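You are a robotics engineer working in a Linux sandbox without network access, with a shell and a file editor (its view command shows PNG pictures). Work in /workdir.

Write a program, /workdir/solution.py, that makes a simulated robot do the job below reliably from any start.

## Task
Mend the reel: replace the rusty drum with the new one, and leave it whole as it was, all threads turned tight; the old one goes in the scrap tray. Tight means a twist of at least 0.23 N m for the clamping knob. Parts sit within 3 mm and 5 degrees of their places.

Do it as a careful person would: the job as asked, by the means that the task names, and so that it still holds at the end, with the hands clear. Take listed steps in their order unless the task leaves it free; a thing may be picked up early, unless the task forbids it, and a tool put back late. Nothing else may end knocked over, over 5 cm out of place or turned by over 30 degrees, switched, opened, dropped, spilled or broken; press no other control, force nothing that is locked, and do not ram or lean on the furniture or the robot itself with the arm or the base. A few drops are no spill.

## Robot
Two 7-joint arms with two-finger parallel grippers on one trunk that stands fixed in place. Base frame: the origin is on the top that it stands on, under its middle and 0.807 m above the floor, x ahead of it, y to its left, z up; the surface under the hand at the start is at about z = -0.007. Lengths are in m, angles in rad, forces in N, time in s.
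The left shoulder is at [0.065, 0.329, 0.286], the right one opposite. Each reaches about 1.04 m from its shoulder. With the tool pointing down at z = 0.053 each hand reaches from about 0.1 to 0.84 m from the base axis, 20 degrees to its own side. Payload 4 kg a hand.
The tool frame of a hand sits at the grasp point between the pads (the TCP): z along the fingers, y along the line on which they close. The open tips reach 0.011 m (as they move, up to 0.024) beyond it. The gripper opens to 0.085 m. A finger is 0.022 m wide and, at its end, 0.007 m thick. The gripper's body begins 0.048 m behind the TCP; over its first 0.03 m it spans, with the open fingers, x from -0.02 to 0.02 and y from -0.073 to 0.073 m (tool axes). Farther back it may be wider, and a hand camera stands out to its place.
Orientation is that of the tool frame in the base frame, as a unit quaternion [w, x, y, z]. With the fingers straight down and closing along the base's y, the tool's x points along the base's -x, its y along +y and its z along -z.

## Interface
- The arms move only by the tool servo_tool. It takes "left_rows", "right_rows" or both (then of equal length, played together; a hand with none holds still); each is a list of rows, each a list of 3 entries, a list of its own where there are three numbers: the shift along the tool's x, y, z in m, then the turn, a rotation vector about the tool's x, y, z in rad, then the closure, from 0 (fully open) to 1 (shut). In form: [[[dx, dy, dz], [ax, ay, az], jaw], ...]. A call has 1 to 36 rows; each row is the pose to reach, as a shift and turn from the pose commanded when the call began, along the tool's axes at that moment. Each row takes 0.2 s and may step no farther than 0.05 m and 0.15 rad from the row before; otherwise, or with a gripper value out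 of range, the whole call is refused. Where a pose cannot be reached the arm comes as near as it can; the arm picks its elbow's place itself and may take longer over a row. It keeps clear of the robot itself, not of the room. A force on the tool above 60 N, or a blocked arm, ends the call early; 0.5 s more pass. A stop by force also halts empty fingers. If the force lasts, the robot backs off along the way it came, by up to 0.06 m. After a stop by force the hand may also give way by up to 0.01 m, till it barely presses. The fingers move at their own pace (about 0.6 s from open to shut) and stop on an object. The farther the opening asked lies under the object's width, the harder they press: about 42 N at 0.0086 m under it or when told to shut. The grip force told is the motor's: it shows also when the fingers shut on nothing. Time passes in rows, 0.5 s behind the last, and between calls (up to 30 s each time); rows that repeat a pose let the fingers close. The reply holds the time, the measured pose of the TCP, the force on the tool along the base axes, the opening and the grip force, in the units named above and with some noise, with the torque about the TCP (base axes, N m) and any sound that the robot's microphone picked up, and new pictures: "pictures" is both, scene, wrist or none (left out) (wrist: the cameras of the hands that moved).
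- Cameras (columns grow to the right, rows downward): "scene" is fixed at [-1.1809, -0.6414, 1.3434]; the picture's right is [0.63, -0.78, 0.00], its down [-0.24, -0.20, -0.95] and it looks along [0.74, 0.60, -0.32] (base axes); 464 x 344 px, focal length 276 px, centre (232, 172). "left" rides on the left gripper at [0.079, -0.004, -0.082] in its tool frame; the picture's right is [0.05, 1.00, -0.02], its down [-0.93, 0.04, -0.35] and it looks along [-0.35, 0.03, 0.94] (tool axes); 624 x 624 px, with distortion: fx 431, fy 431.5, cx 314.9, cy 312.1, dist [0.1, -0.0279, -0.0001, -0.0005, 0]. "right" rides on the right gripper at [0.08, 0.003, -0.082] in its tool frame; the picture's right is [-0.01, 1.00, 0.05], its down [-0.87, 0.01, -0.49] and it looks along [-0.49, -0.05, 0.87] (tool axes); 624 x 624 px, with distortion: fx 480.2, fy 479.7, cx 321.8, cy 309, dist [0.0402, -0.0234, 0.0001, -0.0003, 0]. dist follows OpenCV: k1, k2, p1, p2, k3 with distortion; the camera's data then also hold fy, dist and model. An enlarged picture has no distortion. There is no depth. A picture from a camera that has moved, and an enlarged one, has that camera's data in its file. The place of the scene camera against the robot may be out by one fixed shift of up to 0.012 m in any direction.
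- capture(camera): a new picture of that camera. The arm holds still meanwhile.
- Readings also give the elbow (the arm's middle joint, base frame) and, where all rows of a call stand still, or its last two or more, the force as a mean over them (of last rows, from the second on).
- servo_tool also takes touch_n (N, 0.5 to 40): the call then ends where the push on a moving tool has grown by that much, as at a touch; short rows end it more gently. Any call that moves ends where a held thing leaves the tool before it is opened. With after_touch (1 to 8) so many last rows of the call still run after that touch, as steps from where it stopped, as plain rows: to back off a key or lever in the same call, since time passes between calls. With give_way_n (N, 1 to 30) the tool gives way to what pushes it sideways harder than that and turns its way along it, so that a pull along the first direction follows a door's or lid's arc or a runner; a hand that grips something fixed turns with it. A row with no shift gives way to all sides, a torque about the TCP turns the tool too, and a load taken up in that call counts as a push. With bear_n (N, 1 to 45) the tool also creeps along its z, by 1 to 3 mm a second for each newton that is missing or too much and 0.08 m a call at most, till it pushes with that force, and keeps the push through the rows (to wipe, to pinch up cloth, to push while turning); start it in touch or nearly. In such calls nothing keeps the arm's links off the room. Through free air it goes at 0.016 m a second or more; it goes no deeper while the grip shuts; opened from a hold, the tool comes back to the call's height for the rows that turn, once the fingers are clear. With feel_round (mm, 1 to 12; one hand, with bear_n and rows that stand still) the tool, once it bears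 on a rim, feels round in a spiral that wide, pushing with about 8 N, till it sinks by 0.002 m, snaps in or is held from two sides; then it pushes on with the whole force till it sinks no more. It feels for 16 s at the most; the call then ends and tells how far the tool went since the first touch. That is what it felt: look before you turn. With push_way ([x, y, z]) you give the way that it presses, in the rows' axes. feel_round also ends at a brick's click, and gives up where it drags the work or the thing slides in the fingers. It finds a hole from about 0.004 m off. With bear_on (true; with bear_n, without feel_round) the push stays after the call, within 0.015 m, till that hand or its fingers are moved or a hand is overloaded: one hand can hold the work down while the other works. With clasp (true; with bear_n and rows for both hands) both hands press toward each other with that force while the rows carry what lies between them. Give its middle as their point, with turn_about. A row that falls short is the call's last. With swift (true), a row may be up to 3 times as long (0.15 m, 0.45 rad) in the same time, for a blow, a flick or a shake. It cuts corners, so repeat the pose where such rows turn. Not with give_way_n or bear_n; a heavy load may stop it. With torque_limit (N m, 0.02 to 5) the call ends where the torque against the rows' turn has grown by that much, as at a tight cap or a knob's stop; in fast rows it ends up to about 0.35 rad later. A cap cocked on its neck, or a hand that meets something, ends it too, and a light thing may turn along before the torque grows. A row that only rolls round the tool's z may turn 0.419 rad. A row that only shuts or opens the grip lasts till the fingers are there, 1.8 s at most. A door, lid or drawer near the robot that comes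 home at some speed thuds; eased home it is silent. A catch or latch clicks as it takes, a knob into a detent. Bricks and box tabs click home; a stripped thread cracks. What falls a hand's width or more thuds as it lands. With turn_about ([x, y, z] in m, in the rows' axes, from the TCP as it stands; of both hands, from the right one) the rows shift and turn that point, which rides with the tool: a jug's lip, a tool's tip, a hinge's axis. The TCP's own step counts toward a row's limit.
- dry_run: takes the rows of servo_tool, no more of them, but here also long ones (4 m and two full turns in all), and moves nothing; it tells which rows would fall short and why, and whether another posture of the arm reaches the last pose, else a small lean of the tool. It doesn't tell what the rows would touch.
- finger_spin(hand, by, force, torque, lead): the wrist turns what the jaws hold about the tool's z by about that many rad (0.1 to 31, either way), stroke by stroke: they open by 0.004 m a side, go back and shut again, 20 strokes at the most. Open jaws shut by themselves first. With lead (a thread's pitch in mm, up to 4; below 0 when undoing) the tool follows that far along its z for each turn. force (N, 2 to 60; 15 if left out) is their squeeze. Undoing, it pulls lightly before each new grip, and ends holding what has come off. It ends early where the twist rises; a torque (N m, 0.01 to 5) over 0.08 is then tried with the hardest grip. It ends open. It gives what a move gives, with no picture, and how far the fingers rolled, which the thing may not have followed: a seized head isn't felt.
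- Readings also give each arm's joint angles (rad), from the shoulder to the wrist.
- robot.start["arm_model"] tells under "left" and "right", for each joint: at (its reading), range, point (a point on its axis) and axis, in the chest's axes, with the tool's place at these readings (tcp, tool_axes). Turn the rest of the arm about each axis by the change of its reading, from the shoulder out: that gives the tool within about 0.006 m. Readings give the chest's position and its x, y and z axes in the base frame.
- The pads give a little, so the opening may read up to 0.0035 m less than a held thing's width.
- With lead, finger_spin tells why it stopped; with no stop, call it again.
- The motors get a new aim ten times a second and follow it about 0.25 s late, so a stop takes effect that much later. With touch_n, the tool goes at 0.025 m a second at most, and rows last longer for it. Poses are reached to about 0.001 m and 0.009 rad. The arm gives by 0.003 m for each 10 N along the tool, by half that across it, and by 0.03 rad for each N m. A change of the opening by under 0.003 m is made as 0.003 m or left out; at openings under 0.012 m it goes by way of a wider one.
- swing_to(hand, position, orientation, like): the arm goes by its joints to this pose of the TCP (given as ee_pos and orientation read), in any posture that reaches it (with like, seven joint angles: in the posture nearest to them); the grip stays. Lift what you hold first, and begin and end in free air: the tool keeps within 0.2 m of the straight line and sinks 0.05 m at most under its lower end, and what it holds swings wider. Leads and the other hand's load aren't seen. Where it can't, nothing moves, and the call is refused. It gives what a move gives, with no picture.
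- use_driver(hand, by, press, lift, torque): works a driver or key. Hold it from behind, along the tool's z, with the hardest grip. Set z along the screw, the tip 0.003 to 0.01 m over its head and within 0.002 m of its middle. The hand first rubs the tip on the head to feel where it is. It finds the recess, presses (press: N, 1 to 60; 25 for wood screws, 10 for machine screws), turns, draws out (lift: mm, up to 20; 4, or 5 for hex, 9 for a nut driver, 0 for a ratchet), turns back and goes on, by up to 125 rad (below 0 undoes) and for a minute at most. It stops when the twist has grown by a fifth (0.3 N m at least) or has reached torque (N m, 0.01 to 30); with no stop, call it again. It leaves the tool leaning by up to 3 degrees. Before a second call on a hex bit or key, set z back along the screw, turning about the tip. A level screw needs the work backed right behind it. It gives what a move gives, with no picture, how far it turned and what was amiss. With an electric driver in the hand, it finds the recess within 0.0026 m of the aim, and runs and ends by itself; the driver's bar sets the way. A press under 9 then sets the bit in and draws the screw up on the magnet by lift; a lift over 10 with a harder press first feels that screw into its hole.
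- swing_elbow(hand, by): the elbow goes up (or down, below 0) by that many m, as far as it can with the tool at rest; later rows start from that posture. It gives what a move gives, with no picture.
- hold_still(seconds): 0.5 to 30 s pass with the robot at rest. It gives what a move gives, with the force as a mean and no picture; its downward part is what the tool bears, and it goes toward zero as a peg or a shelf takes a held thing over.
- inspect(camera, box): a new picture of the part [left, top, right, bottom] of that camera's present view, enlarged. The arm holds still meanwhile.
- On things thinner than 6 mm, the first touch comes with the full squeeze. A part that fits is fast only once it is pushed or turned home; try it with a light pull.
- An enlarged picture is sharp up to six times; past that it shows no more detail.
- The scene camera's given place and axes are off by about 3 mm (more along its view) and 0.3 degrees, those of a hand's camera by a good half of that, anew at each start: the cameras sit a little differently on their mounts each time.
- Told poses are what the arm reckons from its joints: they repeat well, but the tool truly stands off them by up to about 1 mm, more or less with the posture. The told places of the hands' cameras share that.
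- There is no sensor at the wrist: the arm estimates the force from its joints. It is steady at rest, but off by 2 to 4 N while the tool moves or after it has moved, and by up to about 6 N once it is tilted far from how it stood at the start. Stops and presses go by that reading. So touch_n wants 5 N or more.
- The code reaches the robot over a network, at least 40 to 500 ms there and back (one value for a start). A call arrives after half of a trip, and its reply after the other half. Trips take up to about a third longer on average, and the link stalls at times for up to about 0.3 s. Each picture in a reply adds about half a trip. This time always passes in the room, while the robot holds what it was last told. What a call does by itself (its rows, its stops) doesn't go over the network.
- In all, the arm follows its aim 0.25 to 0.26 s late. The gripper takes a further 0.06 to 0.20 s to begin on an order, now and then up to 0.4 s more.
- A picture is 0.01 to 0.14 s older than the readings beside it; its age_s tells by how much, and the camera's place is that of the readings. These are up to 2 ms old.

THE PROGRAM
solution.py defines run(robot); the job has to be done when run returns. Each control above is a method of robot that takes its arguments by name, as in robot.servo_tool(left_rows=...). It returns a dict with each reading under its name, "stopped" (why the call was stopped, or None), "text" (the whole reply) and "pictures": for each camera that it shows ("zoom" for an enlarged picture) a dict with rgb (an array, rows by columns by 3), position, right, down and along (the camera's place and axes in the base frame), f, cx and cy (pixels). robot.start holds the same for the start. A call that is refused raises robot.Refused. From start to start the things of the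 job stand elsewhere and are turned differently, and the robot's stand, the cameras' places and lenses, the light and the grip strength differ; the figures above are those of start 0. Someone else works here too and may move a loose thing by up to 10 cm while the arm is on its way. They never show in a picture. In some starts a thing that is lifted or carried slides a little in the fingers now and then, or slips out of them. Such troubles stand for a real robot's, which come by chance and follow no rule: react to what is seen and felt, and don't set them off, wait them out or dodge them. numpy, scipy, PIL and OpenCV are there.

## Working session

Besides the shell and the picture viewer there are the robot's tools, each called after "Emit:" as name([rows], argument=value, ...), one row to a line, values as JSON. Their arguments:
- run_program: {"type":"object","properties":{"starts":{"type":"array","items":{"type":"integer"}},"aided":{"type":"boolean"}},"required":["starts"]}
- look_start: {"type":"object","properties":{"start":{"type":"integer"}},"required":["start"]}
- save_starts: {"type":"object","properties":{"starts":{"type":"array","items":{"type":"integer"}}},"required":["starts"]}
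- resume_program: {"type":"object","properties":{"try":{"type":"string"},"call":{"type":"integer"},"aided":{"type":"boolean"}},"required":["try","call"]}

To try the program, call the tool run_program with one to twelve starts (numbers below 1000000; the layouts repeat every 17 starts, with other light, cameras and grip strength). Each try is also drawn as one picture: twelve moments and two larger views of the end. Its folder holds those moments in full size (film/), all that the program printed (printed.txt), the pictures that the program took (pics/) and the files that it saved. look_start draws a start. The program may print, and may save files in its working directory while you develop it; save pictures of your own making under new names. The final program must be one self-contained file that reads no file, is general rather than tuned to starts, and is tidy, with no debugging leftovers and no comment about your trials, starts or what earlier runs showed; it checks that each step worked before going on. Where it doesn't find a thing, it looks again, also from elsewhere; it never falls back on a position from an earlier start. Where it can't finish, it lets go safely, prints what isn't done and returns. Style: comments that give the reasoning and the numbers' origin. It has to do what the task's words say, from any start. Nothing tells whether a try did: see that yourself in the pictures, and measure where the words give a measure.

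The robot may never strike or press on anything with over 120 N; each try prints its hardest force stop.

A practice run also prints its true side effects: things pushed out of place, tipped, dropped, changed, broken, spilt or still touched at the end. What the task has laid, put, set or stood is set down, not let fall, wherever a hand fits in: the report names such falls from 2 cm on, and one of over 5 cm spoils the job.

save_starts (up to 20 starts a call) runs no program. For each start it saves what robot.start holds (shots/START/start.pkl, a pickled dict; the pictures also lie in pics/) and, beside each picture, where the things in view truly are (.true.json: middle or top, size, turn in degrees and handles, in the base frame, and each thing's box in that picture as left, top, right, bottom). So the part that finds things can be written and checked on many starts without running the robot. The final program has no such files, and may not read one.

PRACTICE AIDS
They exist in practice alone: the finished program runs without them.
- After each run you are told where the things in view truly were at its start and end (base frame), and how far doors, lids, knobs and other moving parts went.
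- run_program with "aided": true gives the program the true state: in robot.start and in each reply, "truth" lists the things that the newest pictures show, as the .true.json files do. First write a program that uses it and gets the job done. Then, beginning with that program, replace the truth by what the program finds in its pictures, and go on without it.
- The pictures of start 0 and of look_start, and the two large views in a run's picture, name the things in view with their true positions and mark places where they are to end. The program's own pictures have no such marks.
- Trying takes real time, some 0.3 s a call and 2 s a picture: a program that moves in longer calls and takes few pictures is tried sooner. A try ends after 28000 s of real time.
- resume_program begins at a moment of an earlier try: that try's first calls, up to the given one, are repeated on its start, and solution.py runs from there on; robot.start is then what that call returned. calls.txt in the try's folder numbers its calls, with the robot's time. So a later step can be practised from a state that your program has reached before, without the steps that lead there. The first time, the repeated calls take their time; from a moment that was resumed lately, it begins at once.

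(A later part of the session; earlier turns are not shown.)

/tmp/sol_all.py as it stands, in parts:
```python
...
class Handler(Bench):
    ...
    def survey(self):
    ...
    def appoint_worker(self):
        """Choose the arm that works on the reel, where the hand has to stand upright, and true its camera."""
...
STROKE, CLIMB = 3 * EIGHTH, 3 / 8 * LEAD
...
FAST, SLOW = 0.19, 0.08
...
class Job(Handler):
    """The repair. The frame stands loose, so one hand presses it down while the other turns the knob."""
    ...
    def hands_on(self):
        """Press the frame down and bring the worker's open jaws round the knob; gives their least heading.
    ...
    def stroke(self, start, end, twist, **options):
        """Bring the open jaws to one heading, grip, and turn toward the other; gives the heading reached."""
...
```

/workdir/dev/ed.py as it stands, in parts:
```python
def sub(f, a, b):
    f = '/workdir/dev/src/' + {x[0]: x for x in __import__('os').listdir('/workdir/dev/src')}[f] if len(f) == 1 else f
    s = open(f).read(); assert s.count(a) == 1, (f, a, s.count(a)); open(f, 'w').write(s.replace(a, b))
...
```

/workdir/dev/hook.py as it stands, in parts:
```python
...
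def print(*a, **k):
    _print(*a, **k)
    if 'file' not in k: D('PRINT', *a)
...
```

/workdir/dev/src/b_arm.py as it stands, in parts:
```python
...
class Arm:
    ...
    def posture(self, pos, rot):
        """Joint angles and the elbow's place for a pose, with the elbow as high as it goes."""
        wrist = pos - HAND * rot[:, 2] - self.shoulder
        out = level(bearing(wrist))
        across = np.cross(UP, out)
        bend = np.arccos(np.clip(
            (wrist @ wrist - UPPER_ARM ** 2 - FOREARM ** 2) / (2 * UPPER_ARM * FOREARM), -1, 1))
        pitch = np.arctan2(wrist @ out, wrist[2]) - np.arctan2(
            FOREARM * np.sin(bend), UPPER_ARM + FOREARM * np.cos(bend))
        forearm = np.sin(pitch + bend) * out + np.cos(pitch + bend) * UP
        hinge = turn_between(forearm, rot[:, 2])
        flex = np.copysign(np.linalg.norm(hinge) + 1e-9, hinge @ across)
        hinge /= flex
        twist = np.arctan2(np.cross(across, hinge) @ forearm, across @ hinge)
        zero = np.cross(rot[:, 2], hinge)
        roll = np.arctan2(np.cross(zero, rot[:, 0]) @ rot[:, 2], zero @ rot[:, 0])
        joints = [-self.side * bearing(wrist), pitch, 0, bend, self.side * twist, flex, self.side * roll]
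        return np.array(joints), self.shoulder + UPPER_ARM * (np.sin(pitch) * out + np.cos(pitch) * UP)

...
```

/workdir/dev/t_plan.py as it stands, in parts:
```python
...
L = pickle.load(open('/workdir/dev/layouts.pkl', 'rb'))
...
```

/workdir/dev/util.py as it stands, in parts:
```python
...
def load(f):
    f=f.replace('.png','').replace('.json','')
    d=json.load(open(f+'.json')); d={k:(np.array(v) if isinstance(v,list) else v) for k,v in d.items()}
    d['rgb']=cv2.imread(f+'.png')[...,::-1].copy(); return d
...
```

```bash
cd /workdir/dev; cat src/g_job.py; cat hook.py; cat build.sh; cat ed.py
```

```text
# ---------------------------------------------------------------- the knob's thread

# The axle's thread is an M8.
LEAD = 0.00125
# A stroke turns the knob by three of its eight flats, so the jaws always meet flats again.
EIGHTH = np.pi / 4
STROKE, CLIMB = 3 * EIGHTH, 3 / 8 * LEAD
# Rolls of more than 0.2 rad a row are too fast for the wrist, and the elbow would swing to help.
FAST, SLOW = 0.19, 0.08
# 0.23 N m are asked for, and the torque reading wanders by up to 0.2 N m.
TIGHT = 0.5


class Job(Handler):
    """The repair. The frame stands loose, so one hand presses it down while the other turns the knob."""

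    def knob_pose(self, heading):
        return self.grip_pose("knob", self.things["knob"], heading, 0)

    def press_pose(self, along, side, swing, lean, roll):
        """Shut fingers on the rim of the base, near a corner, leaning away from the axle."""
        frame = self.things["frame"]
        spot = frame.world([np.clip(along, -0.073, 0.073), np.sign(side) * 0.042, BASE_TOP])
        away = bearing(spot - frame.pos) + swing
        rot = turn(lean * np.cross(UP, level(away))) @ facing(away + roll)
        # It is the lowest corner of the fingertips, 22 by 14 mm together, that touches.
        return spot + rot @ (np.sign(rot[2]) * [0.011, 0.007, tip_reach(0)]), rot

    def plan_turning(self):
        """The least heading of the worker's strokes, and a press by the other hand that leaves them room."""
        arm, helper = self.worker, self.other(self.worker)
        sweeps = []
        for least in np.arange(8) * EIGHTH:
            poses = [self.knob_pose(heading) for heading in np.linspace(least, least + STROKE, 7)]
            ease = min(self.grip_ease(arm, "knob", *pose) for pose in poses)
            if ease > 0:
                over = self.at_height(poses[0][0], HOVER), poses[0][1]
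                poses += arm.route(arm.folded_toward(*over), over)
                clouds = zip(*(arm.cloud(*pose, self.open_for("knob")) for pose in poses))
                sweeps.append((ease, least, [cKDTree(np.concatenate(points)) for points in clouds]))

        def rated(press):
            pos, rot = self.press_pose(*press)
            ease = min(helper.reach(pos, rot), helper.reach(self.at_height(pos, HOVER), rot))
            # A wrist bent the other way could be had only by turning the forearm over.
            if ease <= 0 or helper.posture(pos, rot)[0][5] < 0:
                return -9, 0
            ease = min(ease, self.ease(helper, pos + 0.01 * UP, rot, 0))
            if ease <= 0:
                return -9, 0
            clouds = list(zip(helper.cloud(pos, rot, 0), (0, LINK_RADIUS)))

            def room(trees):
                """The robot keeps some 12 mm between its own parts."""
                return (min(tree.query(points, distance_upper_bound=own + radius + 0.03)[0].min() - own - radius
                            for tree, own in zip(trees, (0, LINK_RADIUS)) for points, radius in clouds) - 0.012) / 0.015

            return max([(min(ease, sweep, room(trees)), least) for sweep, least, trees in sweeps] + [(-9, 0)])

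        dice, span = np.random.default_rng(0), np.array([0.1, 1, 1.3, 0.3, np.pi])
        presses = dice.uniform(-span, span, (2500, 5)) + [0, 0, 0, 0.7, 0]
        for share in (0.1, 0.06, 0.04, 0.02, 0):
            best = sorted(presses, key=rated)[-4:]
            presses = best + [press + share * span * dice.normal(size=5) for press in best for _ in range(40)]
        ease, least = rated(best[-1])
        if ease <= 0:
            raise Trouble("the hands have no room to hold the frame and turn the knob")
        return least, best[-1]

    def press_frame(self, helper, press):
        helper.opening = 0
        self.hover(helper, *self.press_pose(*press))
        self.check("frame", helper.look())
        pos, rot = self.press_pose(*press)
        helper.line(self.at_height(pos, HOVER), rot)
        helper.feel(pos + 0.003 * UP, step=0.005)
        helper.send([helper.row()] * 8, bear_n=25, push_way=(-UP @ helper.rot).tolist(), bear_on=True)
        if np.linalg.norm(helper.pos - pos) > 0.006:
            raise Trouble("the fingers did not come down on the frame's base")

    @contextlib.contextmanager
    def hands_on(self):
        """Press the frame down and bring the worker's open jaws round the knob; gives their least heading.

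        Whatever happens then, the hands leave the way they came, as no other way is known to be clear.
        """
        arm, helper = self.worker, self.other(self.worker)
        self.park(arm)
        least, press = self.plan_turning()
        try:
            self.press_frame(helper, press)
            pos, rot = self.knob_pose(least)
            arm.opening = self.open_for("knob")
            arm.travel(self.at_height(pos, HOVER), rot)
            self.check("knob", arm.look())
            pos, rot = self.knob_pose(least)
            arm.line(self.at_height(pos, HOVER), rot)
            if arm.feel(pos, step=0.005) and arm.feel(pos):
                raise Trouble("a finger met something beside the knob")
            try:
                yield least
            finally:
                arm.grip(self.open_for("knob"))
                arm.line(arm.pos, rot, twist=FAST)
            self.rise(arm)
            self.check("knob", arm.look())
        finally:
            self.park(arm)
            self.park(helper)

    def stroke(self, start, end, twist, **options):
        """Bring the open jaws to one heading, grip, and turn toward the other; gives the heading reached."""
        arm, width = self.worker, PARTS["knob"].width * self.scale
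        pos, rot = self.knob_pose(start)
        # The knob draws a turning hand round its own axis, so the hand is only lined up while it is free.
        arm.grip(self.open_for("knob"))
        arm.line(arm.pos, rot, twist=FAST)
        if np.linalg.norm(arm.pos - pos) > 0.001:
            arm.line(pos, rot)
        arm.grip(width - 0.01)
        if abs(arm.width - width) > 0.004:
            raise Trouble("the fingers did not shut on the knob")
        arm.line(arm.pos + CLIMB * (end - start) / STROKE * UP, self.knob_pose(end)[1], twist=twist, **options)
        turned = turn_vector(arm.rot @ rot.T)[2]
        self.things["knob"].pos[2] += np.clip(CLIMB * turned / STROKE, -self.knob_over(), -self.knob_over(THREAD_START))
        return start + turned

    def knob_over(self, height=None):
        """How far the knob is over this height on the frame, or over its seat."""
        return self.things["knob"].pos[2] - self.seat("knob", height).pos[2]

    def unscrew(self):
        """Undo the knob and leave it loose on the axle; one turn more than its height asks for makes sure."""
        with self.hands_on() as least:
            for count in range(3 + max(0, round(-self.knob_over(THREAD_START) / CLIMB))):
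                self.stroke(least, least + STROKE, FAST if count else SLOW)

    def screw(self):
        """Run the knob down until two strokes in a row end at the twist of TIGHT."""
        with self.hands_on() as least:
            heading, firm = least, 0
            # Up to a turn may pass before the thread takes; the rest of the strokes are for tightening.
            for _ in range(8 + round(self.knob_over() / CLIMB)):
                start = heading + (least + STROKE + 0.1 - heading) // EIGHTH * EIGHTH
                heading = self.stroke(start, least, SLOW if firm or self.knob_over() < LEAD else FAST,
                                      torque_limit=TIGHT)
                firm = firm + 1 if self.worker.reply["stopped"] else 0
                if firm == 2:
                    break
        if firm < 2 or self.knob_over() > 0.0012:
            raise Trouble(f"the knob is not tight on the plate but {1000 * self.knob_over():.1f} mm over it")

    def pick(self, grip):
        if grip.name == "knob" and self.on_axle("knob"):
            self.unscrew()
        super().pick(grip)

    def close_up(self):
        """Put the knob on and tighten it; if that fails twice, take it off and start its thread anew."""
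        for count in range(6):
            if count % 2 == 0 or not self.on_axle("knob"):
                self.move("knob", "frame")
            try:
                self.appoint_worker()
                return self.screw()
            except Trouble as trouble:
                print(f"{trouble}; trying again")
        raise Trouble("the knob could not be tightened")

    def give_up(self):
        """Lay down what is held, on the bench or else wherever the hand is, and take the hands away."""
        if self.grip:
            with contextlib.suppress(Trouble):
                self.put("bench")
        for arm in self.arms:
            with contextlib.suppress(Trouble):
                if self.grip and self.grip.arm is arm:
                    arm.feel(self.at_height(arm.pos, 0))
                    arm.grip(self.open_for(self.grip.name))
                self.park(arm)


def run(robot):
    job = Job(robot)
    steps = [("find the reel, the new drum and the scrap tray", job.survey),
             ("take the knob off", job.move, "knob", "bench"),
             ("take the side plate off", job.move, "plate", "knob"),
             ("take the spool off", job.move, "spool", "bench"),
             ("put the rusty drum in the scrap tray", job.move, "rusty drum", "tray"),
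             ("put the new drum on", job.move, "new drum", "frame"),
             ("put the spool back", job.move, "spool", "frame"),
             ("put the side plate back", job.move, "plate", "frame"),
             ("put the knob back and tighten it", job.close_up)]
    for done, (_, step, *details) in enumerate(steps):
        try:
            step(*details)
        except Trouble as trouble:
            job.give_up()
            print(f"Giving up, as {trouble}. Not done: {'; '.join(left[0] for left in steps[done:])}.")
            return
    print("The reel is mended.")


# ================= development hook (not part of the final program)
import pickle as _pickle, traceback as _tb
class _Log:
    def __init__(s, robot): s._r = robot; s.start = robot.start; s.Refused = robot.Refused; s.log = []; s.n = 0; s.truth = {}; s._t(robot.start)
    def _t(s, r):
        t = r.get('truth') or []
        for x in t: s.truth[x['name']] = x
    def __getattr__(s, name):
        def call(**kw):
            s.n += 1
            try: r = getattr(s._r, name)(**kw)
            except Exception as e:
                D('REFUSED', name, e); raise
            s._t(r)
            d = {k: v for k, v in r.items() if k != 'pictures'}; d['call'] = (s.n, name, kw)
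            d['pictures'] = {c: {k: v for k, v in p.items() if k != 'rgb'} for c, p in (r.get('pictures') or {}).items()}
            s.log.append(d)
            ex = [l for l in r['text'].split('\n') if not l.startswith(('t:', 'left_', 'right_', 'chest', 'head', 'left joints', 'right joints', 'stops so', 'hardest press')) and "row's line" not in l and l.strip()]
            if ex and not d['pictures']: (D if any(w in ex[0] for w in ('torque grew', 'left the tool', 'touch')) else print)(f'  [{s.n}]', ex)
            return r
        return call
_run = run
def run(robot):
    global LOG
    LOG = _Log(robot)
    try: _run(LOG)
    except Exception: print(_tb.format_exc())
    finally:
        _pickle.dump(LOG.log, open('log.pkl', 'wb')); print('calls', LOG.n, 'pictures', sum(len(d['pictures']) for d in LOG.log))

import time as _time
_dbg = open('dbg.txt', 'w')
np.set_printoptions(precision=1, suppress=True, linewidth=200)
def D(*a): print(f'[{LOG.n} t={LOG.log[-1].get("t", 0) if LOG.log else 0:.0f}]', *a, file=_dbg, flush=True)
_print = print
def print(*a, **k):
    _print(*a, **k)
    if 'file' not in k: D('PRINT', *a)
_TN = {'frame': 'reel frame', 'knob': 'clamping knob', 'plate': 'side plate', 'spool': 'strap spool', 'new drum': 'new drum', 'rusty drum': 'rusty drum', 'tray': 'scrap tray'}
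def _err(name, b):
    t = {x['name']: x for x in LOG.log[-1].get('truth') or []}.get(_TN.get(name))
    if not t: return ''
    h = max(s[2] for s in b.shape.solids) / 2
    return f"TRUE err {1000 * (b.world(h * UP) - t['centre'])} tilt {t.get('tilt')}"
def _wrap(cls, name, after):
    f = getattr(cls, name)
    def g(self, *a, **k):
        before = dict(getattr(self, 'things', {})); t0 = _time.process_time()
        r = f(self, *a, **k); after(self, before, r, _time.process_time() - t0, *a, **k); return r
    setattr(cls, name, g)
STATES = []
def _state(s): return dict(n=LOG.n, things={k: (v.pos.copy(), v.rot.copy(), v.scale) for k, v in s.things.items()}, top=s.top, scale=s.scale, mount=[a.mount_error.copy() for a in s.arms], tint=[a.bench_tint for a in s.arms], worker=s.worker and s.worker.hand)
def _refit(s, before, r, dt, name, views, **k):
    b = s.things.get(name)
    if b is None or name not in before: return D('found', name, r, b and f'{b.match:.2f}')
    st = _state(s); st['before'] = {k: (v.pos, v.rot, v.scale) for k, v in before.items()}; st['name'] = name; STATES.append(st); _pickle.dump((STATES, s.taken), open('states.pkl', 'wb'))
    D('  fit', name, 'ok' if r else 'FAILED', f'{b.match:.2f} d', 1000 * (b.pos - before[name].pos), f'dyaw {np.degrees(wrap(b.yaw - before[name].yaw)):.1f} tilt {np.degrees(b.tilt):.1f} h {1000 * (b.pos[2] - s.top) / s.scale:.1f}', _err(name, b))
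_wrap(Bench, 'refit', _refit); _wrap(Bench, 'search', _refit)
_wrap(Bench, 'read_survey', lambda s, b, r, dt, *a: D('survey', r, f'{dt:.0f}s'))
_wrap(Handler, 'calibrate', lambda s, b, r, dt, arm: D('calibrated', arm.hand, *[1000 * a.mount_error for a in s.arms], f'top {1000 * s.top:.1f} scale {s.scale:.3f}'))
_wrap(Handler, 'plan', lambda s, b, r, dt, *a: D('PLAN', *a, f'{r.ease:.2f} {r.arm.hand} {r.heading:.2f} tilt {r.tilt} {dt:.0f}s'))
_wrap(Handler, 'pick', lambda s, b, r, dt, g: (setattr(s, 'lastname', g.name), D('picked', g.name, g.arm.width)))
_wrap(Handler, 'put', lambda s, b, r, dt, *a: D('put', s.lastname, *a, r, np.round(s.things[s.lastname].pos * 1000)))
_wrap(Arm, 'feel', lambda s, b, r, dt, pos, **k: r and D('  touch', 1000 * (s.pos - pos), s.force))
_wrap(Job, 'plan_turning', lambda s, b, r, dt: D('turning', [round(float(x), 2) for x in r[1]], f'{dt:.0f}s'))
_wrap(Job, 'press_frame', lambda s, b, r, dt, h, p: D('hold', 1000 * (h.pos - s.press_pose(*p)[0]), h.force))
_wrap(Handler, 'comes_off', lambda s, b, r, dt, a: D('  comes_off', r, a.force))
_wrap(Job, 'stroke', lambda s, b, r, dt, *a, **k: D('  stroke', s.worker.reply['stopped'] and 'STOP', f'{r - a[0]:.2f} tq {s.worker.torque[2] - LOG.log[-2][s.worker.hand + "_ft_torque"][2]:.2f} w {1000 * s.worker.width:.1f} over {1000 * s.knob_over():.1f}', s.worker.force, 1000 * (s.worker.pos - s.knob_pose(0)[0]), f'H {s.worker.reply[s.other(s.worker).hand + "_force"][2]}'))
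#!/bin/bash
cd /workdir/dev; if [ "$1" = final ]; then cat src/*.py > ../solution.py; else cat src/*.py $@ hook.py > ../solution.py; fi; python3 -m py_compile ../solution.py && wc -l ../solution.py
def sub(f, a, b):
    f = '/workdir/dev/src/' + {x[0]: x for x in __import__('os').listdir('/workdir/dev/src')}[f] if len(f) == 1 else f
    s = open(f).read(); assert s.count(a) == 1, (f, a, s.count(a)); open(f, 'w').write(s.replace(a, b))
def between(f, a, b, new):
    f = '/workdir/dev/src/' + {x[0]: x for x in __import__('os').listdir('/workdir/dev/src')}[f] if len(f) == 1 else f
    s = open(f).read(); i = s.index(a); j = s.index(b, i + 1) if b else len(s); open(f, 'w').write(s[:i] + new + s[j:])
```

```bash
cd /workdir/dev; cat t_turn.py; cat t_plan.py; cat par.sh; cat why.py; cat vdev.py; cat t_show.py; cat t_elmax.py; ls ../runs | tail -30
```

```text
from t_plan import *
import vdev
src2=vdev.src.replace('''        ease, least = rated(best[-1])\n''','''        ease, least = rated(best[-1]); self.merit=ease; self.sw=[round(s[0],2) for s in sweeps]\n'''); exec(compile(src2,'x','exec'),vars(sys.modules['t_plan'])); exec(compile(src2,'x','exec'),vars(vdev))
np.set_printoptions(precision=2)
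for n in sys.argv[1:]:
    j = job_of(int(n)) if n.isdigit() else job_at(n,60); j.appoint_worker(); h = j.other(j.worker); t1 = time.time()
    try:
        r = j.plan_turning(); o = f'{r[1]} elbow {h.posture(*j.press_pose(*r[1]))[1]}'
    except Exception as e: o = 'NONE '+str(e)[:30]
    print(n, j.worker.hand, f'{j.merit:.2f}', np.array(j.sw), o, f'{time.time() - t1:.0f}s', flush=True)
from vdev import *
import time
L = pickle.load(open('/workdir/dev/layouts.pkl', 'rb'))
ST = pickle.load(open('/workdir/shots/0/start.pkl', 'rb'))
def job_of(n, shift=(0, 0, 0), dyaw=0):
    T = L[n]; j = Job(FakeRobot(ST)); f = T['reel frame']; j.top = f['foot_top_z'][0]; j.scale = f['size'][0] / 0.162
    B = lambda shape, t, z=0, s=None: Body(shape, j.at_height(np.array(t['centre']), z), turn(np.radians(t['yaw']) * UP), s or j.scale)
    j.things['frame'] = B(FRAME, f).changed(np.r_[shift, 0, 0, dyaw, 0])
    for name in ("rusty drum", "spool", "plate", "knob"): j.things[name] = j.seat(name)
    j.things['tray'] = B(TRAY, T['scrap tray'], 0, 1); j.things['board'] = B(BOARD, T['reel parts board']); j.things['new drum'] = B(DRUM, T['new drum'], 0.0075)
    r = T['leaflet riser']; yaw = np.radians(r['yaw'] + 90)
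    steps = Shape([(oblong(0.4, 2, 0.165), 0, 0.137), (oblong(0.4, 2, 0.2), 0, 0.2), (oblong(0.4, 2, 0.24), 0, 0.4)], spacing=1)
    j.things['riser'] = Body(steps, j.at_height(np.array(r['centre']) - 0.075 * level(yaw), 0), turn(yaw * UP))
    for a in j.arms: a.pos, a.rot = a.lookout(); a.joints = a.posture(a.pos, a.rot)[0]
    j.calibrate = lambda arm: None
    return j
if __name__ == '__main__':
  for n in map(int, sys.argv[1:]):
    j = job_of(n); j.appoint_worker(); h = j.other(j.worker); t0 = time.time(); P = []; t1 = time.time()
    try:
        r = j.plan_turning(); o = f'{j.turn_merit:.2f} {r[1]}'
    except Trouble: o = 'NONE'
    print(n, j.worker.hand, len(P), o, f'{t1 - t0:.0f}s {time.time() - t1:.0f}s', flush=True)
#!/bin/bash
# run a script over many runs, in two processes
s=$1; shift; a=(); b=(); i=0
for r in "$@"; do r=$(basename $r); if (( i++ % 2 )); then b+=($r); else a+=($r); fi; done
python3 $s "${a[@]}" > /tmp/o1 2>&1 & python3 $s "${b[@]}" > /tmp/o2 2>&1; wait; cat /tmp/o1 /tmp/o2
from vdev import *
def why(j,arm,pos,rot,opening,but=()):
    hand,links=arm.cloud(pos,rot,opening); spare=np.where((hand-pos)@rot[:,2]<-0.025,0.005,0)
    g={'top':(hand[:,2]-j.top+0.01-4*spare).min(),'feet':FEET.distance(hand).min()-0.012,'feetL':FEET.distance(links[:18]).min()-LINK_RADIUS-0.012,'shelf':SHELVES.distance(links,True).min()-LINK_RADIUS}
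    for n,b in j.things.items():
        if n in but: continue
        g[n]=(b.shape.distance(b.local(hand))-spare).min(); g[n+'L']=b.shape.distance(b.local(links)).min()-LINK_RADIUS
    k=min(g,key=g.get); return f'reach {arm.reach(pos,rot):.2f} span {np.linalg.norm(pos-HAND*rot[:,2]-arm.shoulder):.3f} q {arm.posture(pos,rot)[0].round(2)} {k} {1000*g[k]:.0f}'
import os; os.environ["OMP_NUM_THREADS"] = os.environ["OPENBLAS_NUM_THREADS"] = "1"
import sys, glob, json, pickle, types
src = ''.join(open(f).read() for f in sorted(glob.glob('/workdir/dev/src/*.py')))
open('/tmp/sol_all.py','w').write(src)
exec(compile(src, '/tmp/sol_all.py', 'exec'))
cv2.setNumThreads(1); np.set_printoptions(precision=4, suppress=True, linewidth=200)
class FakeRobot:
    def __init__(s, start): s.start = start
def old_views(run, names, start=1):
    st = pickle.load(open(f'/workdir/shots/{start}/start.pkl', 'rb')); a = Arm(FakeRobot(st), 'right')
    p0 = st['pictures']['right']; ax0 = np.array([p0[k] for k in ('right', 'down', 'along')]).T
    M = a.rot.T @ ax0; t = a.rot.T @ (np.array(p0['position']) - a.pos); out = []
    for n in names:
        w = 0.085
        if isinstance(n, tuple): n, w = n
        f = glob.glob(f'/workdir/runs/{run}/pics/{n:03d}_*.png')[0]; p = json.load(open(f[:-4] + '.json')); p['rgb'] = cv2.imread(f)[..., ::-1].copy()
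        ax = np.array([p[k] for k in ('right', 'down', 'along')]).T
        a.rot = ax @ M.T; a.pos = np.array(p['position']) - a.rot @ t; a.width = w; a.reply = {'pictures': {'right': p}}; v = View(a); v.name = str(n); out.append(v)
    return out
def run_views(run):
    d = f'/workdir/runs/{run}'; log = pickle.load(open(d + '/log.pkl', 'rb'))
    files = sorted([f for f in glob.glob(d + '/pics/*.png') if not os.path.basename(f).startswith('000')], key=lambda f: int(os.path.basename(f).split('_')[0]))
    rs = [r for r in log if r['pictures']]; files = files[len(files) - len(rs):]
    first = [r for r in log if 'left_ee_pos' in r][0]
    arms = {h: Arm(FakeRobot(first), h) for h in ('left', 'right')}; out = []; T = {}
    for r, f in zip(rs, files):
        h = list(r['pictures'])[0]; assert h in f
        r['pictures'][h]['rgb'] = cv2.imread(f)[..., ::-1].copy(); arms[h].note(r); v = View(arms[h]); v.name = str(r['call'][0]); v.truth = {x['name']: x for x in r.get('truth') or []}; T.update(v.truth); out.append(v)
    return out, T
def draw(view, bodies, others=(), k=2, crop=True, hand=False):
    im = cv2.resize(np.ascontiguousarray(view.picture['rgb'][..., ::-1]), None, fx=k, fy=k, interpolation=cv2.INTER_CUBIC); allp = []
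    im = (255 * (im / 255.) ** 0.8).astype(np.uint8)
    for b in bodies:
        pts, nrm, pix, clear = nearest(view, b, [o for o in list(bodies) + list(others) if o is not b], 2)
        if not len(pts): continue
        q = view.project(b.world(pts)); allp.append(q)
        for p, e, c in zip(q, pix, clear):
            good = c > 0.4 and np.linalg.norm(p - e) < 1.2
            cv2.circle(im, tuple(np.round(((p + 0.5) * k - 0.5) * 16).astype(int)), 16, (0, 255, 0) if good else (0, 0, 255), -1, cv2.LINE_AA, 4)
    if hand:
        for p in view.project(view.hand.world(Shape(view.hand.shape.solids, spacing=0.001).points)): cv2.circle(im, tuple(np.round((p + 0.5) * k).astype(int)), 1, (255, 255, 0), -1)
    if crop and allp:
        q = np.concatenate(allp) * k; lo = np.maximum(q.min(0) - 30, 0).astype(int); hi = (q.max(0) + 30).astype(int); im = im[lo[1]:hi[1], lo[0]:hi[0]]
    im = im.copy(); cv2.putText(im, getattr(view, 'name', ''), (3, 14), 0, 0.55, (0, 255, 255), 1)
    return im
def sheet(ims, cols, size, out='/tmp/m.png'):
    size = (size, size) if np.isscalar(size) else size; cs = []
    for im in ims:
        if im.ndim == 2: im = np.dstack([im] * 3)
        k = min(size[0] / im.shape[1], size[1] / im.shape[0]); im = cv2.resize(im, None, fx=k, fy=k, interpolation=cv2.INTER_AREA if k < 1 else cv2.INTER_LINEAR)
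        c = np.zeros((size[1], size[0], 3), np.uint8); c[:im.shape[0], :im.shape[1]] = im[:size[1], :size[0]]; cs.append(c)
    while len(cs) % cols: cs.append(cs[0] * 0)
    cv2.imwrite(out, np.vstack([np.hstack(cs[i:i + cols]) for i in range(0, len(cs), cols)]))

def nearest(view, b, others, reach):
    pts, nrm, clear, off = view.edges_near(b, others, reach)
    if not len(pts): return pts, nrm, nrm, clear
    best = np.arange(len(pts)), (clear * np.exp(-(off / reach) ** 2)).argmax(1)
    return pts, nrm, view.project(b.world(pts)) + off[best][:, None] * nrm, clear[best]

def job_at(run, n, before=False):
    """Job with the state that the run had at call n."""
    S, taken = pickle.load(open(f'/workdir/runs/{run}/states.pkl', 'rb')); st = [s for s in S if s['n'] <= n]; st = [s for s in st if s['n'] == st[-1]['n']][0 if before else -1]
    j = Job(FakeRobot(pickle.load(open('/workdir/shots/0/start.pkl', 'rb')))); j.top, j.scale, j.taken = st['top'], st['scale'], taken
    steps = Shape([(oblong(0.4, 2, 0.165), 0, 0.137), (oblong(0.4, 2, 0.2), 0, 0.2), (oblong(0.4, 2, 0.24), 0, 0.4)], spacing=1)
    sh = dict(frame=FRAME, tray=TRAY, board=BOARD, riser=steps, **{k: v.shape for k, v in PARTS.items()})
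    j.things = {k: Body(sh[k], *v) for k, v in st['before' if before else 'things'].items()}
    for a, m, t in zip(j.arms, st['mount'], st['tint']):
        a.mount_error, a.bench_tint = m, t; a.pos, a.rot = a.lookout(); a.joints = a.posture(a.pos, a.rot)[0]
        if a.hand == st['worker']: j.worker = a
    j.calibrate = lambda arm: None
    return j
def views_for(j, run):
    vs, T = run_views(run)
    for v in vs: v.arm = j.arms[v.arm.hand == 'right']
    return {int(v.name): v for v in vs}
from vdev import *
ims=[]
for spec in sys.argv[1:]:
    run,n,name=spec.split(':'); n=int(n); j=job_at(run,n,True); v=views_for(j,run)[n]
    b=j.things[name]; o=j.screens(name); spin=0 if b.shape in (DRUM,SPOOL) else .05
    f=fit(b,[v],[.002,.002,.001,.02,.02,spin],o); ok=j.refit(name,[v]); print(spec,f'{f.match:.2f} ev {f.evidence:.0f}',j.is_it(name,f,[v]),ok,f'{j.things[name].match:.2f}')
    if name=='knob': print(np.median(v.tint_of(f,np.c_[ring(.01,sides=24),np.full(24,.0172)]),0))
    ims.append(draw(v,[j.things[name] if ok else f],o))
sheet(ims,min(len(ims),3),420)
from vdev import *
np.set_printoptions(precision=2)
for d in sys.argv[1:]:
    G=pickle.load(open(d+'/log.pkl','rb')); o=[]
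    for h in ('left','right'):
        A=Arm(FakeRobot(G[0]),h); r=max(G,key=lambda r:r[h+'_elbow'][0]); A.note(r)
        o.append(f"{h[0]} #{r['call'][0]} {np.array(r[h+'_elbow'])} pred {A.posture(A.pos,A.rot)[1][0]:.2f} q3 {A.joints[2]:.2f} tcp {A.pos}")
    print(d[8:],*o)
021_start19
021_start3
021_start4
021_start5
021_start6
021_start9
022_start0
023_start0
024_start0
024_start14
024_start3
024_start6
025_start0
025_start10
025_start14
025_start3
025_start6
025_start8
026_start18
026_start19
026_start21
026_start22
026_start24
026_start26
026_start27
026_start28
026_start29
026_start30
026_start32
026_start33
```

```bash
cd /workdir/dev; ./par.sh t_turn.py 0 1 2 3 4 5 6 7 8 9 10 11 12 13 14 15 16 026_start22 | sort -n; python3 - <<'E'
from t_plan import *
for n in range(17):
    T=L[n]; f=T['reel frame']
    print(n, np.round(f['centre'][:2],3), f['yaw'], {k:np.round(v['centre'],2).tolist() for k,v in T.items() if 'punch' in k or 'shelf' in k})
print(list(L[9]))
E
ls ../runs/026_start26
```

```text
0 right 0.28 [0.09 1.   1.   0.88] [-0.06  0.15 -0.45  0.55 -0.03] elbow [0.33 0.25 0.6 ] 4s
1 right 0.31 [0.86 1.   1.   0.11] [-0.05  0.37 -0.91  0.8   0.09] elbow [0.33 0.05 0.46] 4s
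2 right 0.49 [1 1 1] [-0.08  0.47  0.17  0.56 -0.11] elbow [0.31 0.2  0.6 ] 4s
3 right 0.34 [0.34 0.34 0.34] [-0.06 -0.75 -0.37  0.87 -1.31] elbow [0.31 0.55 0.54] 4s
4 right 0.44 [0.04 1.   1.   0.93] [-0.08  0.25 -0.16  0.56 -0.  ] elbow [0.32 0.23 0.6 ] 4s
5 right 0.04 [1.   1.   0.93 0.04] [-0.07  0.6  -0.34  0.47 -0.03] elbow [0.3  0.2  0.61] 4s
6 right 0.22 [1 1 1] [-0.09  0.45 -0.31  0.62  0.54] elbow [0.31 0.19 0.59] 4s
7 right 1.00 [1 1 1] [-0.08 -0.29 -0.41  0.85 -1.52] elbow [0.23 0.62 0.54] 4s
8 right 0.73 [1 1] [-0.08  0.29 -0.05  0.59 -0.01] elbow [0.31 0.2  0.59] 4s
9 right -0.15 [0.98 1.   1.  ] NONE the hands have no room to hold 4s
10 right 1.00 [0.21 1.   1.   0.76] [-0.09 -1.21 -0.04  0.67  0.03] elbow [0.27 0.55 0.58] 4s
11 right -0.01 [1 1 1] NONE the hands have no room to hold 4s
12 right 0.17 [1 1 1] [-0.09  0.48 -0.7   0.62  0.2 ] elbow [0.31 0.2  0.59] 4s
13 right 0.95 [1 1 1] [-0.08 -0.14  0.34  0.77  0.  ] elbow [0.28 0.57 0.56] 4s
14 right 0.34 [0.34 0.34] [-0.05 -0.85 -0.53  0.94 -1.35] elbow [0.07 0.69 0.51] 4s
15 right 0.78 [1.   1.   0.98] [-0.07  0.25 -0.08  0.57 -0.01] elbow [0.31 0.2  0.6 ] 4s
16 right 0.49 [1 1 1] [-0.1   0.97  0.6   0.81  0.45] elbow [0.31 0.55 0.55] 4s
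026_start22 right -0.04 [1 1 1] NONE the hands have no room to hold 4s
0 [0.186 0.057] -72.0 {'punch lever': [0.6, 0.46, 0.27], 'punch waste drawer': [0.5, 0.46, 0.0], 'punch pins': [0.61, 0.46, 0.07], 'heavy hole punch': [0.54, 0.46, 0.04]}
1 [ 0.217 -0.054] -111.0 {'punch lever': [0.64, 0.44, 0.28], 'punch waste drawer': [0.54, 0.44, 0.01]}
2 [ 0.199 -0.031] -97.0 {'punch lever': [0.58, 0.43, 0.28], 'punch waste drawer': [0.48, 0.42, 0.01]}
3 [0.393 0.246] -98.0 {'punch lever': [0.67, 0.65, 0.28], 'punch waste drawer': [0.58, 0.66, 0.01], 'punch pins': [0.68, 0.65, 0.07]}
4 [0.202 0.009] -78.0 {'punch lever': [0.62, 0.45, 0.28], 'punch pins': [0.63, 0.45, 0.07], 'punch waste drawer': [0.52, 0.45, 0.01], 'heavy hole punch': [0.56, 0.45, 0.04]}
5 [ 0.318 -0.041] -52.0 {'punch lever': [0.63, 0.36, 0.27], 'punch waste drawer': [0.53, 0.36, 0.0], 'heavy hole punch': [0.57, 0.36, 0.04]}
6 [ 0.264 -0.072] -64.0 {'punch lever': [0.68, 0.39, 0.28], 'heavy hole punch': [0.62, 0.39, 0.05]}
7 [0.272 0.27 ] -95.0 {'punch lever': [0.7, 0.64, 0.27], 'punch waste drawer': [0.61, 0.65, 0.0]}
8 [ 0.179 -0.03 ] -88.0 {'punch lever': [0.66, 0.37, 0.26], 'punch pins': [0.67, 0.37, 0.06], 'punch waste drawer': [0.56, 0.38, 0.0], 'heavy hole punch': [0.6, 0.38, 0.04]}
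9 [ 0.248 -0.044] -67.0 {'punch waste drawer': [0.46, 0.36, 0.01], 'punch lever': [0.55, 0.36, 0.28], 'heavy hole punch': [0.5, 0.36, 0.05], 'punch pins': [0.56, 0.36, 0.07]}
10 [0.308 0.295] -118.0 {'punch lever': [0.54, 0.74, 0.26]}
11 [ 0.225 -0.021] -86.0 {'punch lever': [0.62, 0.33, 0.27]}
12 [ 0.25  -0.054] -55.0 {'punch lever': [0.64, 0.33, 0.27]}
13 [0.287 0.272] -135.0 {'punch lever': [0.69, 0.64, 0.27], 'punch waste drawer': [0.6, 0.65, 0.0], 'punch pins': [0.7, 0.64, 0.07], 'heavy hole punch': [0.64, 0.64, 0.04]}
14 [0.23  0.354] -80.0 {'punch lever': [0.62, 0.7, 0.27], 'punch pins': [0.63, 0.7, 0.06], 'punch waste drawer': [0.52, 0.7, 0.0]}
15 [ 0.201 -0.037] -82.0 {'punch waste drawer': [0.45, 0.36, 0.01], 'punch lever': [0.54, 0.36, 0.27], 'punch pins': [0.55, 0.36, 0.07], 'heavy hole punch': [0.48, 0.36, 0.04]}
16 [0.253 0.221] -92.0 {'punch lever': [0.63, 0.64, 0.26], 'punch waste drawer': [0.54, 0.64, 0.0], 'punch pins': [0.64, 0.64, 0.06], 'heavy hole punch': [0.58, 0.64, 0.04]}
['reel frame', 'new drum', 'strap spool', 'side plate', 'clamping knob', 'reel scrap', 'punch waste drawer', 'punch lever', 'heavy hole punch', 'punch pins', 'reel leaflet', 'scrap tray', 'leaflet riser', 'reel parts board', 'postage label printer print button', 'label roll lid', 'postage label printer']
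calls.txt
dbg.txt
film
film.png
log.pkl
pics
printed.txt
solution.py
states.pkl
```

```bash
cd /workdir/runs; ls 026_start26/film; head -c 1500 026_start26/printed.txt
```

```text
00_0s.png
01_25s.png
02_49s.png
03_70s.png
04_121s.png
05_147s.png
06_188s.png
07_222s.png
08_269s.png
09_317s.png
10_398s.png
11_463s.png
  [51] ['the left upper arm leant on something, up to 33 N']
  [52] ['the left upper arm leant on something, up to 67 N', 'stopped in row 3 (left hand): the arm was blocked (upper arm on something outside); the commanded pose is now the measured one']
the left arm was stopped: stopped in row 3 (left hand): the arm was blocked (upper arm on something outside); the commanded pose is now the measured one; trying again
  [60] ['the left upper arm leant on something, up to 31 N']
  [61] ['the left upper arm leant on something, up to 67 N', 'stopped in row 3 (left hand): the arm was blocked (upper arm on something outside); the commanded pose is now the measured one']
  [62] ['the left upper arm leant on something, up to 8 N']
the left arm was stopped: stopped in row 3 (left hand): the arm was blocked (upper arm on something outside); the commanded pose is now the measured one; trying again
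  [69] ['the left upper arm leant on something, up to 34 N']
  [70] ['the left upper arm leant on something, up to 66 N', 'stopped in row 3 (left hand): the arm was blocked (upper arm on something outside); the commanded pose is now the measured one']
the left arm was stopped: stopped in row 3 (left hand): the arm was blocked (upper arm on something outside); the commanded pose is now the measured one; trying again
  [78] ['the left upper arm leant on something, up to 34 N']
  [79] ['the left upper arm leant on something, up to 68 N', 'stopped in row 3 (left hand): the arm was blocked (upper arm
```

View /workdir/runs/026_start26/film.png

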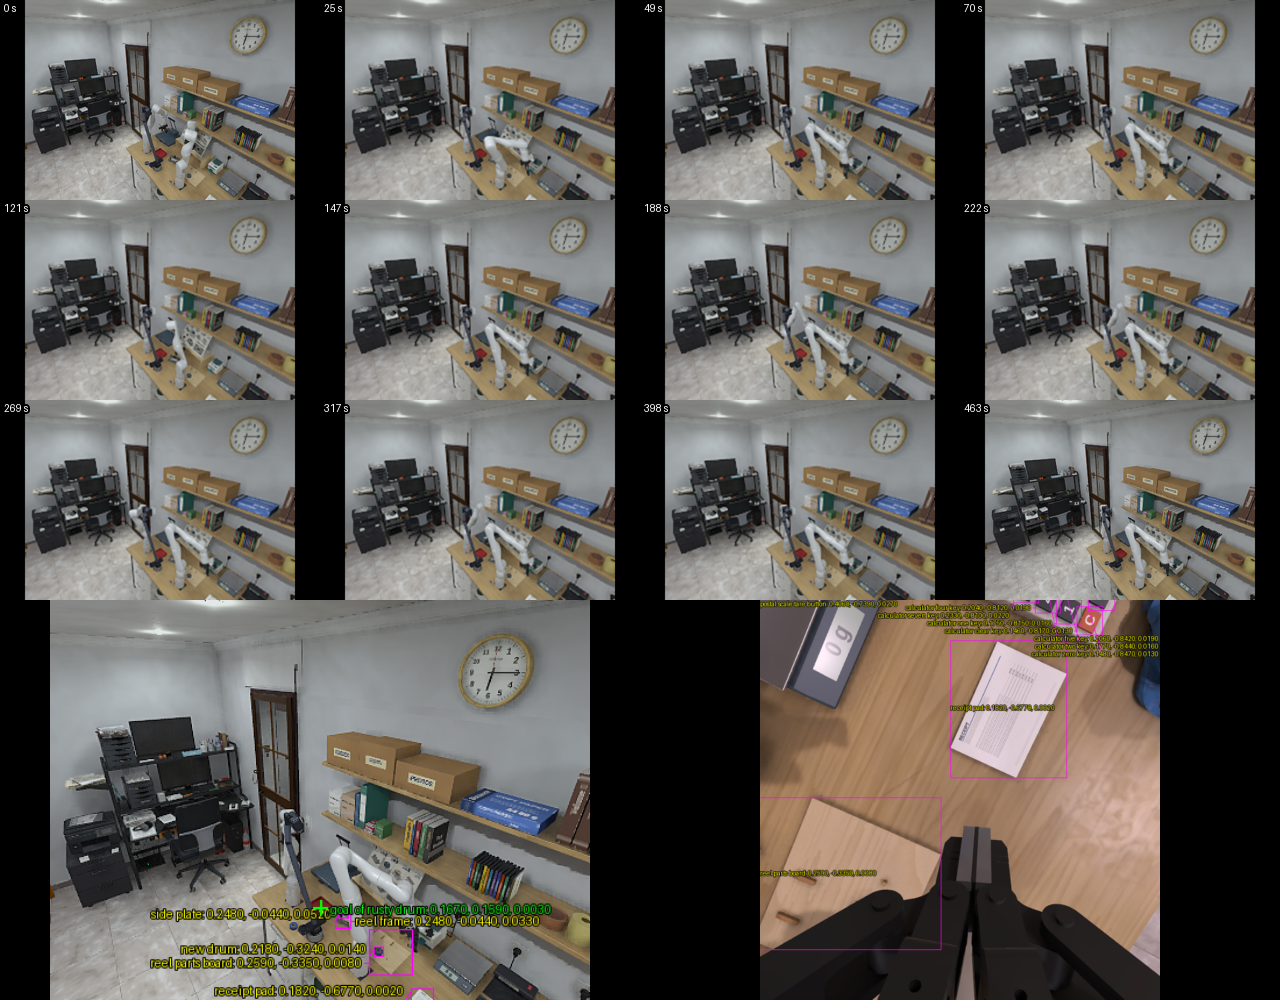

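```bash
cd /workdir/dev; cp -r src /tmp/src_bak1; python3 - <<'E'
from ed import *
sub('b','''        flex = np.copysign(np.linalg.norm(hinge) + 1e-9, hinge @ across)
''','''        # The forearm turns by up to 140 degrees to follow a lean; past that the wrist bends backward.
        flex = np.linalg.norm(hinge) + 1e-9
        flex = np.copysign(flex, hinge @ across + 0.77 * flex)
''')
E
sed -i 's/elbow {h.posture(\*j.press_pose(\*r\[1\]))\[1\]}/elbow {h.posture(*j.press_pose(*r[1]))[1]} q {h.posture(*j.press_pose(*r[1]))[0][3:]}/' t_turn.py
./par.sh t_turn.py 0 1 2 3 4 5 6 7 8 9 10 11 12 13 14 15 16 026_start22 | sort -n; python3 - <<'E'
import pickle
s=pickle.load(open('/workdir/shots/0/start.pkl','rb'))
m=s['arm_model']['left']
print([j['range'] for j in m['joints']] if 'joints' in m else m)
E
```

```text
0 right 0.28 [0.09 1.   1.   0.88] [-0.06  0.15 -0.45  0.55 -0.03] elbow [0.33 0.25 0.6 ] q [ 2.43 -1.16  0.54  0.05] 5s
1 right 0.59 [0.86 1.   1.   0.11] [-0.1  -0.53 -0.65  0.65  0.63] elbow [0.31 0.19 0.59] q [ 2.45 -1.68  0.66 -0.52] 5s
2 right 0.75 [1 1 1] [-0.09  0.79  0.35  0.61 -0.17] elbow [0.32 0.2  0.59] q [ 2.43 -1.78  0.62  0.23] 5s
3 right 0.34 [0.34 0.34 0.34] [-0.06 -0.75 -0.37  0.87 -1.31] elbow [0.31 0.55 0.54] q [ 2.21 -1.    0.87  1.32] 5s
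4 right 0.41 [0.04 1.   1.   0.93] [-0.1   0.09 -0.14  0.56 -0.01] elbow [0.32 0.23 0.6 ] q [ 2.46 -1.55  0.56  0.11] 5s
5 right 0.59 [1.   1.   0.93 0.04] [-0.09  0.2  -0.08  0.59 -0.  ] elbow [0.32 0.21 0.59] q [ 2.45 -2.14  0.62  0.09] 5s
6 right 0.78 [1 1 1] [-0.08  0.63 -0.02  0.58 -0.01] elbow [0.3  0.18 0.6 ] q [ 2.44 -2.08  0.59  0.04] 4s
7 right 1.00 [1 1 1] [-0.08 -0.29 -0.41  0.85 -1.52] elbow [0.23 0.62 0.54] q [ 2.3  -0.62  0.77  1.59] 4s
8 right 0.76 [1 1] [-0.07  0.37  0.05  0.59 -0.06] elbow [0.31 0.2  0.59] q [ 2.44 -1.69  0.6   0.14] 4s
9 right 0.68 [0.98 1.   1.  ] [-0.07  0.3  -0.08  0.61 -0.01] elbow [0.32 0.21 0.6 ] q [ 2.44 -1.86  0.62  0.08] 4s
10 right 1.00 [0.21 1.   1.   0.76] [-0.09 -1.21 -0.04  0.67  0.03] elbow [0.27 0.55 0.58] q [ 2.2  -0.66  0.77 -0.16] 5s
11 right 0.55 [1 1 1] [-0.08  0.48  0.22  0.57 -0.13] elbow [0.32 0.21 0.6 ] q [ 2.44 -1.83  0.58  0.21] 4s
12 right 0.54 [1 1 1] [-0.08  0.07 -0.39  0.65 -0.02] elbow [0.32 0.2  0.59] q [ 2.43 -1.78  0.66  0.1 ] 4s
13 right 0.95 [1 1 1] [-0.08 -0.14  0.34  0.77  0.  ] elbow [0.28 0.57 0.56] q [ 2.24 -0.79  0.79 -0.04] 4s
14 right 0.34 [0.34 0.34] [-0.05 -0.85 -0.53  0.94 -1.35] elbow [0.07 0.69 0.51] q [ 2.29 -0.48  0.8   1.44] 4s
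15 right 0.90 [1.   1.   0.98] [-0.1   0.22 -0.    0.58 -0.06] elbow [0.31 0.2  0.6 ] q [ 2.43 -1.69  0.58  0.1 ] 4s
16 right 0.49 [1 1 1] [-0.1   0.97  0.6   0.81  0.45] elbow [0.31 0.55 0.55] q [ 2.35 -0.99  0.75 -0.33] 4s
026_start22 right 0.54 [1 1 1] [ 0.1  -0.32 -0.11  0.6  -0.03] elbow [0.32 0.21 0.59] q [ 2.45 -2.1   0.63  0.12] 4s
{'at': [1.69367, -0.49428, 1.3172, 1.72002, 0.47787, 1.55858, 2.72306], 'range': [[-3.05433, 3.05433], [-2.19911, 2.19911], [-3.05433, 3.05433], [0.03491, 2.53073], [-3.05433, 3.05433], [-2.04204, 2.04204], [-3.05433, 3.05433]], 'point': [[0.06, 0.33, -0.1283], [0.0653, 0.3293, 0.0], [0.0839, 0.4276, 0.1852], [0.0939, 0.5215, 0.3734], [0.2823, 0.432, 0.3735], [0.3791, 0.3891, 0.3721], [0.3789, 0.3891, 0.2047]], 'axis': [[0.0, 0.0, -1.0], [0.9925, -0.1225, 0.0], [0.0581, 0.4708, 0.8803], [0.3534, 0.815, -0.4592], [0.9146, -0.4041, -0.0133], [0.4041, 0.9147, 0.0007], [-0.0007, 0.0011, -1.0]], 'slides': [False, False, False, False, False, False, False], 'tcp': [0.3788, 0.3892, 0.0626], 'tool_axes': [[-1.0, -0.0025, 0.0007], [-0.0025, 1.0, 0.0011], [-0.0007, 0.0011, -1.0]]}
```

```bash
cd /workdir/dev; cat > short.py <<'E'

def run(robot):
    job = Job(robot)
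    job.survey(); job.appoint_worker()
    with job.hands_on() as least:
        job.stroke(least, least + STROKE, SLOW)
E
./build.sh short.py; grep -n -i "tray" ../runs/026_start33/dbg.txt | head -8 | cut -c1-160
```

```text
1498 ../solution.py
64:[201 t=511] PLAN rusty drum tray 3.42 right 6.02 tilt 0.35 1s
70:[210 t=533]   fit tray FAILED 0.00 d [0. 0. 0.] dyaw 0.0 tilt 0.0 h 0.0 TRUE err [ 0.  -1.   1.7] tilt 0
71:[210 t=533]   fit tray FAILED 0.00 d [0. 0. 0.] dyaw 0.0 tilt 0.0 h 0.0 TRUE err [ 0.  -1.   1.7] tilt 0
72:[212 t=537]   fit tray ok 0.00 d [0. 2. 0.] dyaw 0.0 tilt 0.0 h 0.0 TRUE err [0.  1.  1.7] tilt 0
73:[212 t=537] PRINT the tray was not where it had been; trying again
75:[214 t=541]   fit tray FAILED 0.00 d [0. 0. 0.] dyaw 0.0 tilt 0.0 h 0.0 TRUE err [0.  1.  1.7] tilt 0
76:[214 t=541]   fit tray FAILED 0.00 d [0. 0. 0.] dyaw 0.0 tilt 0.0 h 0.0 TRUE err [0.  1.  1.7] tilt 0
77:[216 t=545]   fit tray ok 0.00 d [0. 0. 0.] dyaw 0.0 tilt 0.0 h 0.0 TRUE err [0.  1.  1.7] tilt 0
```

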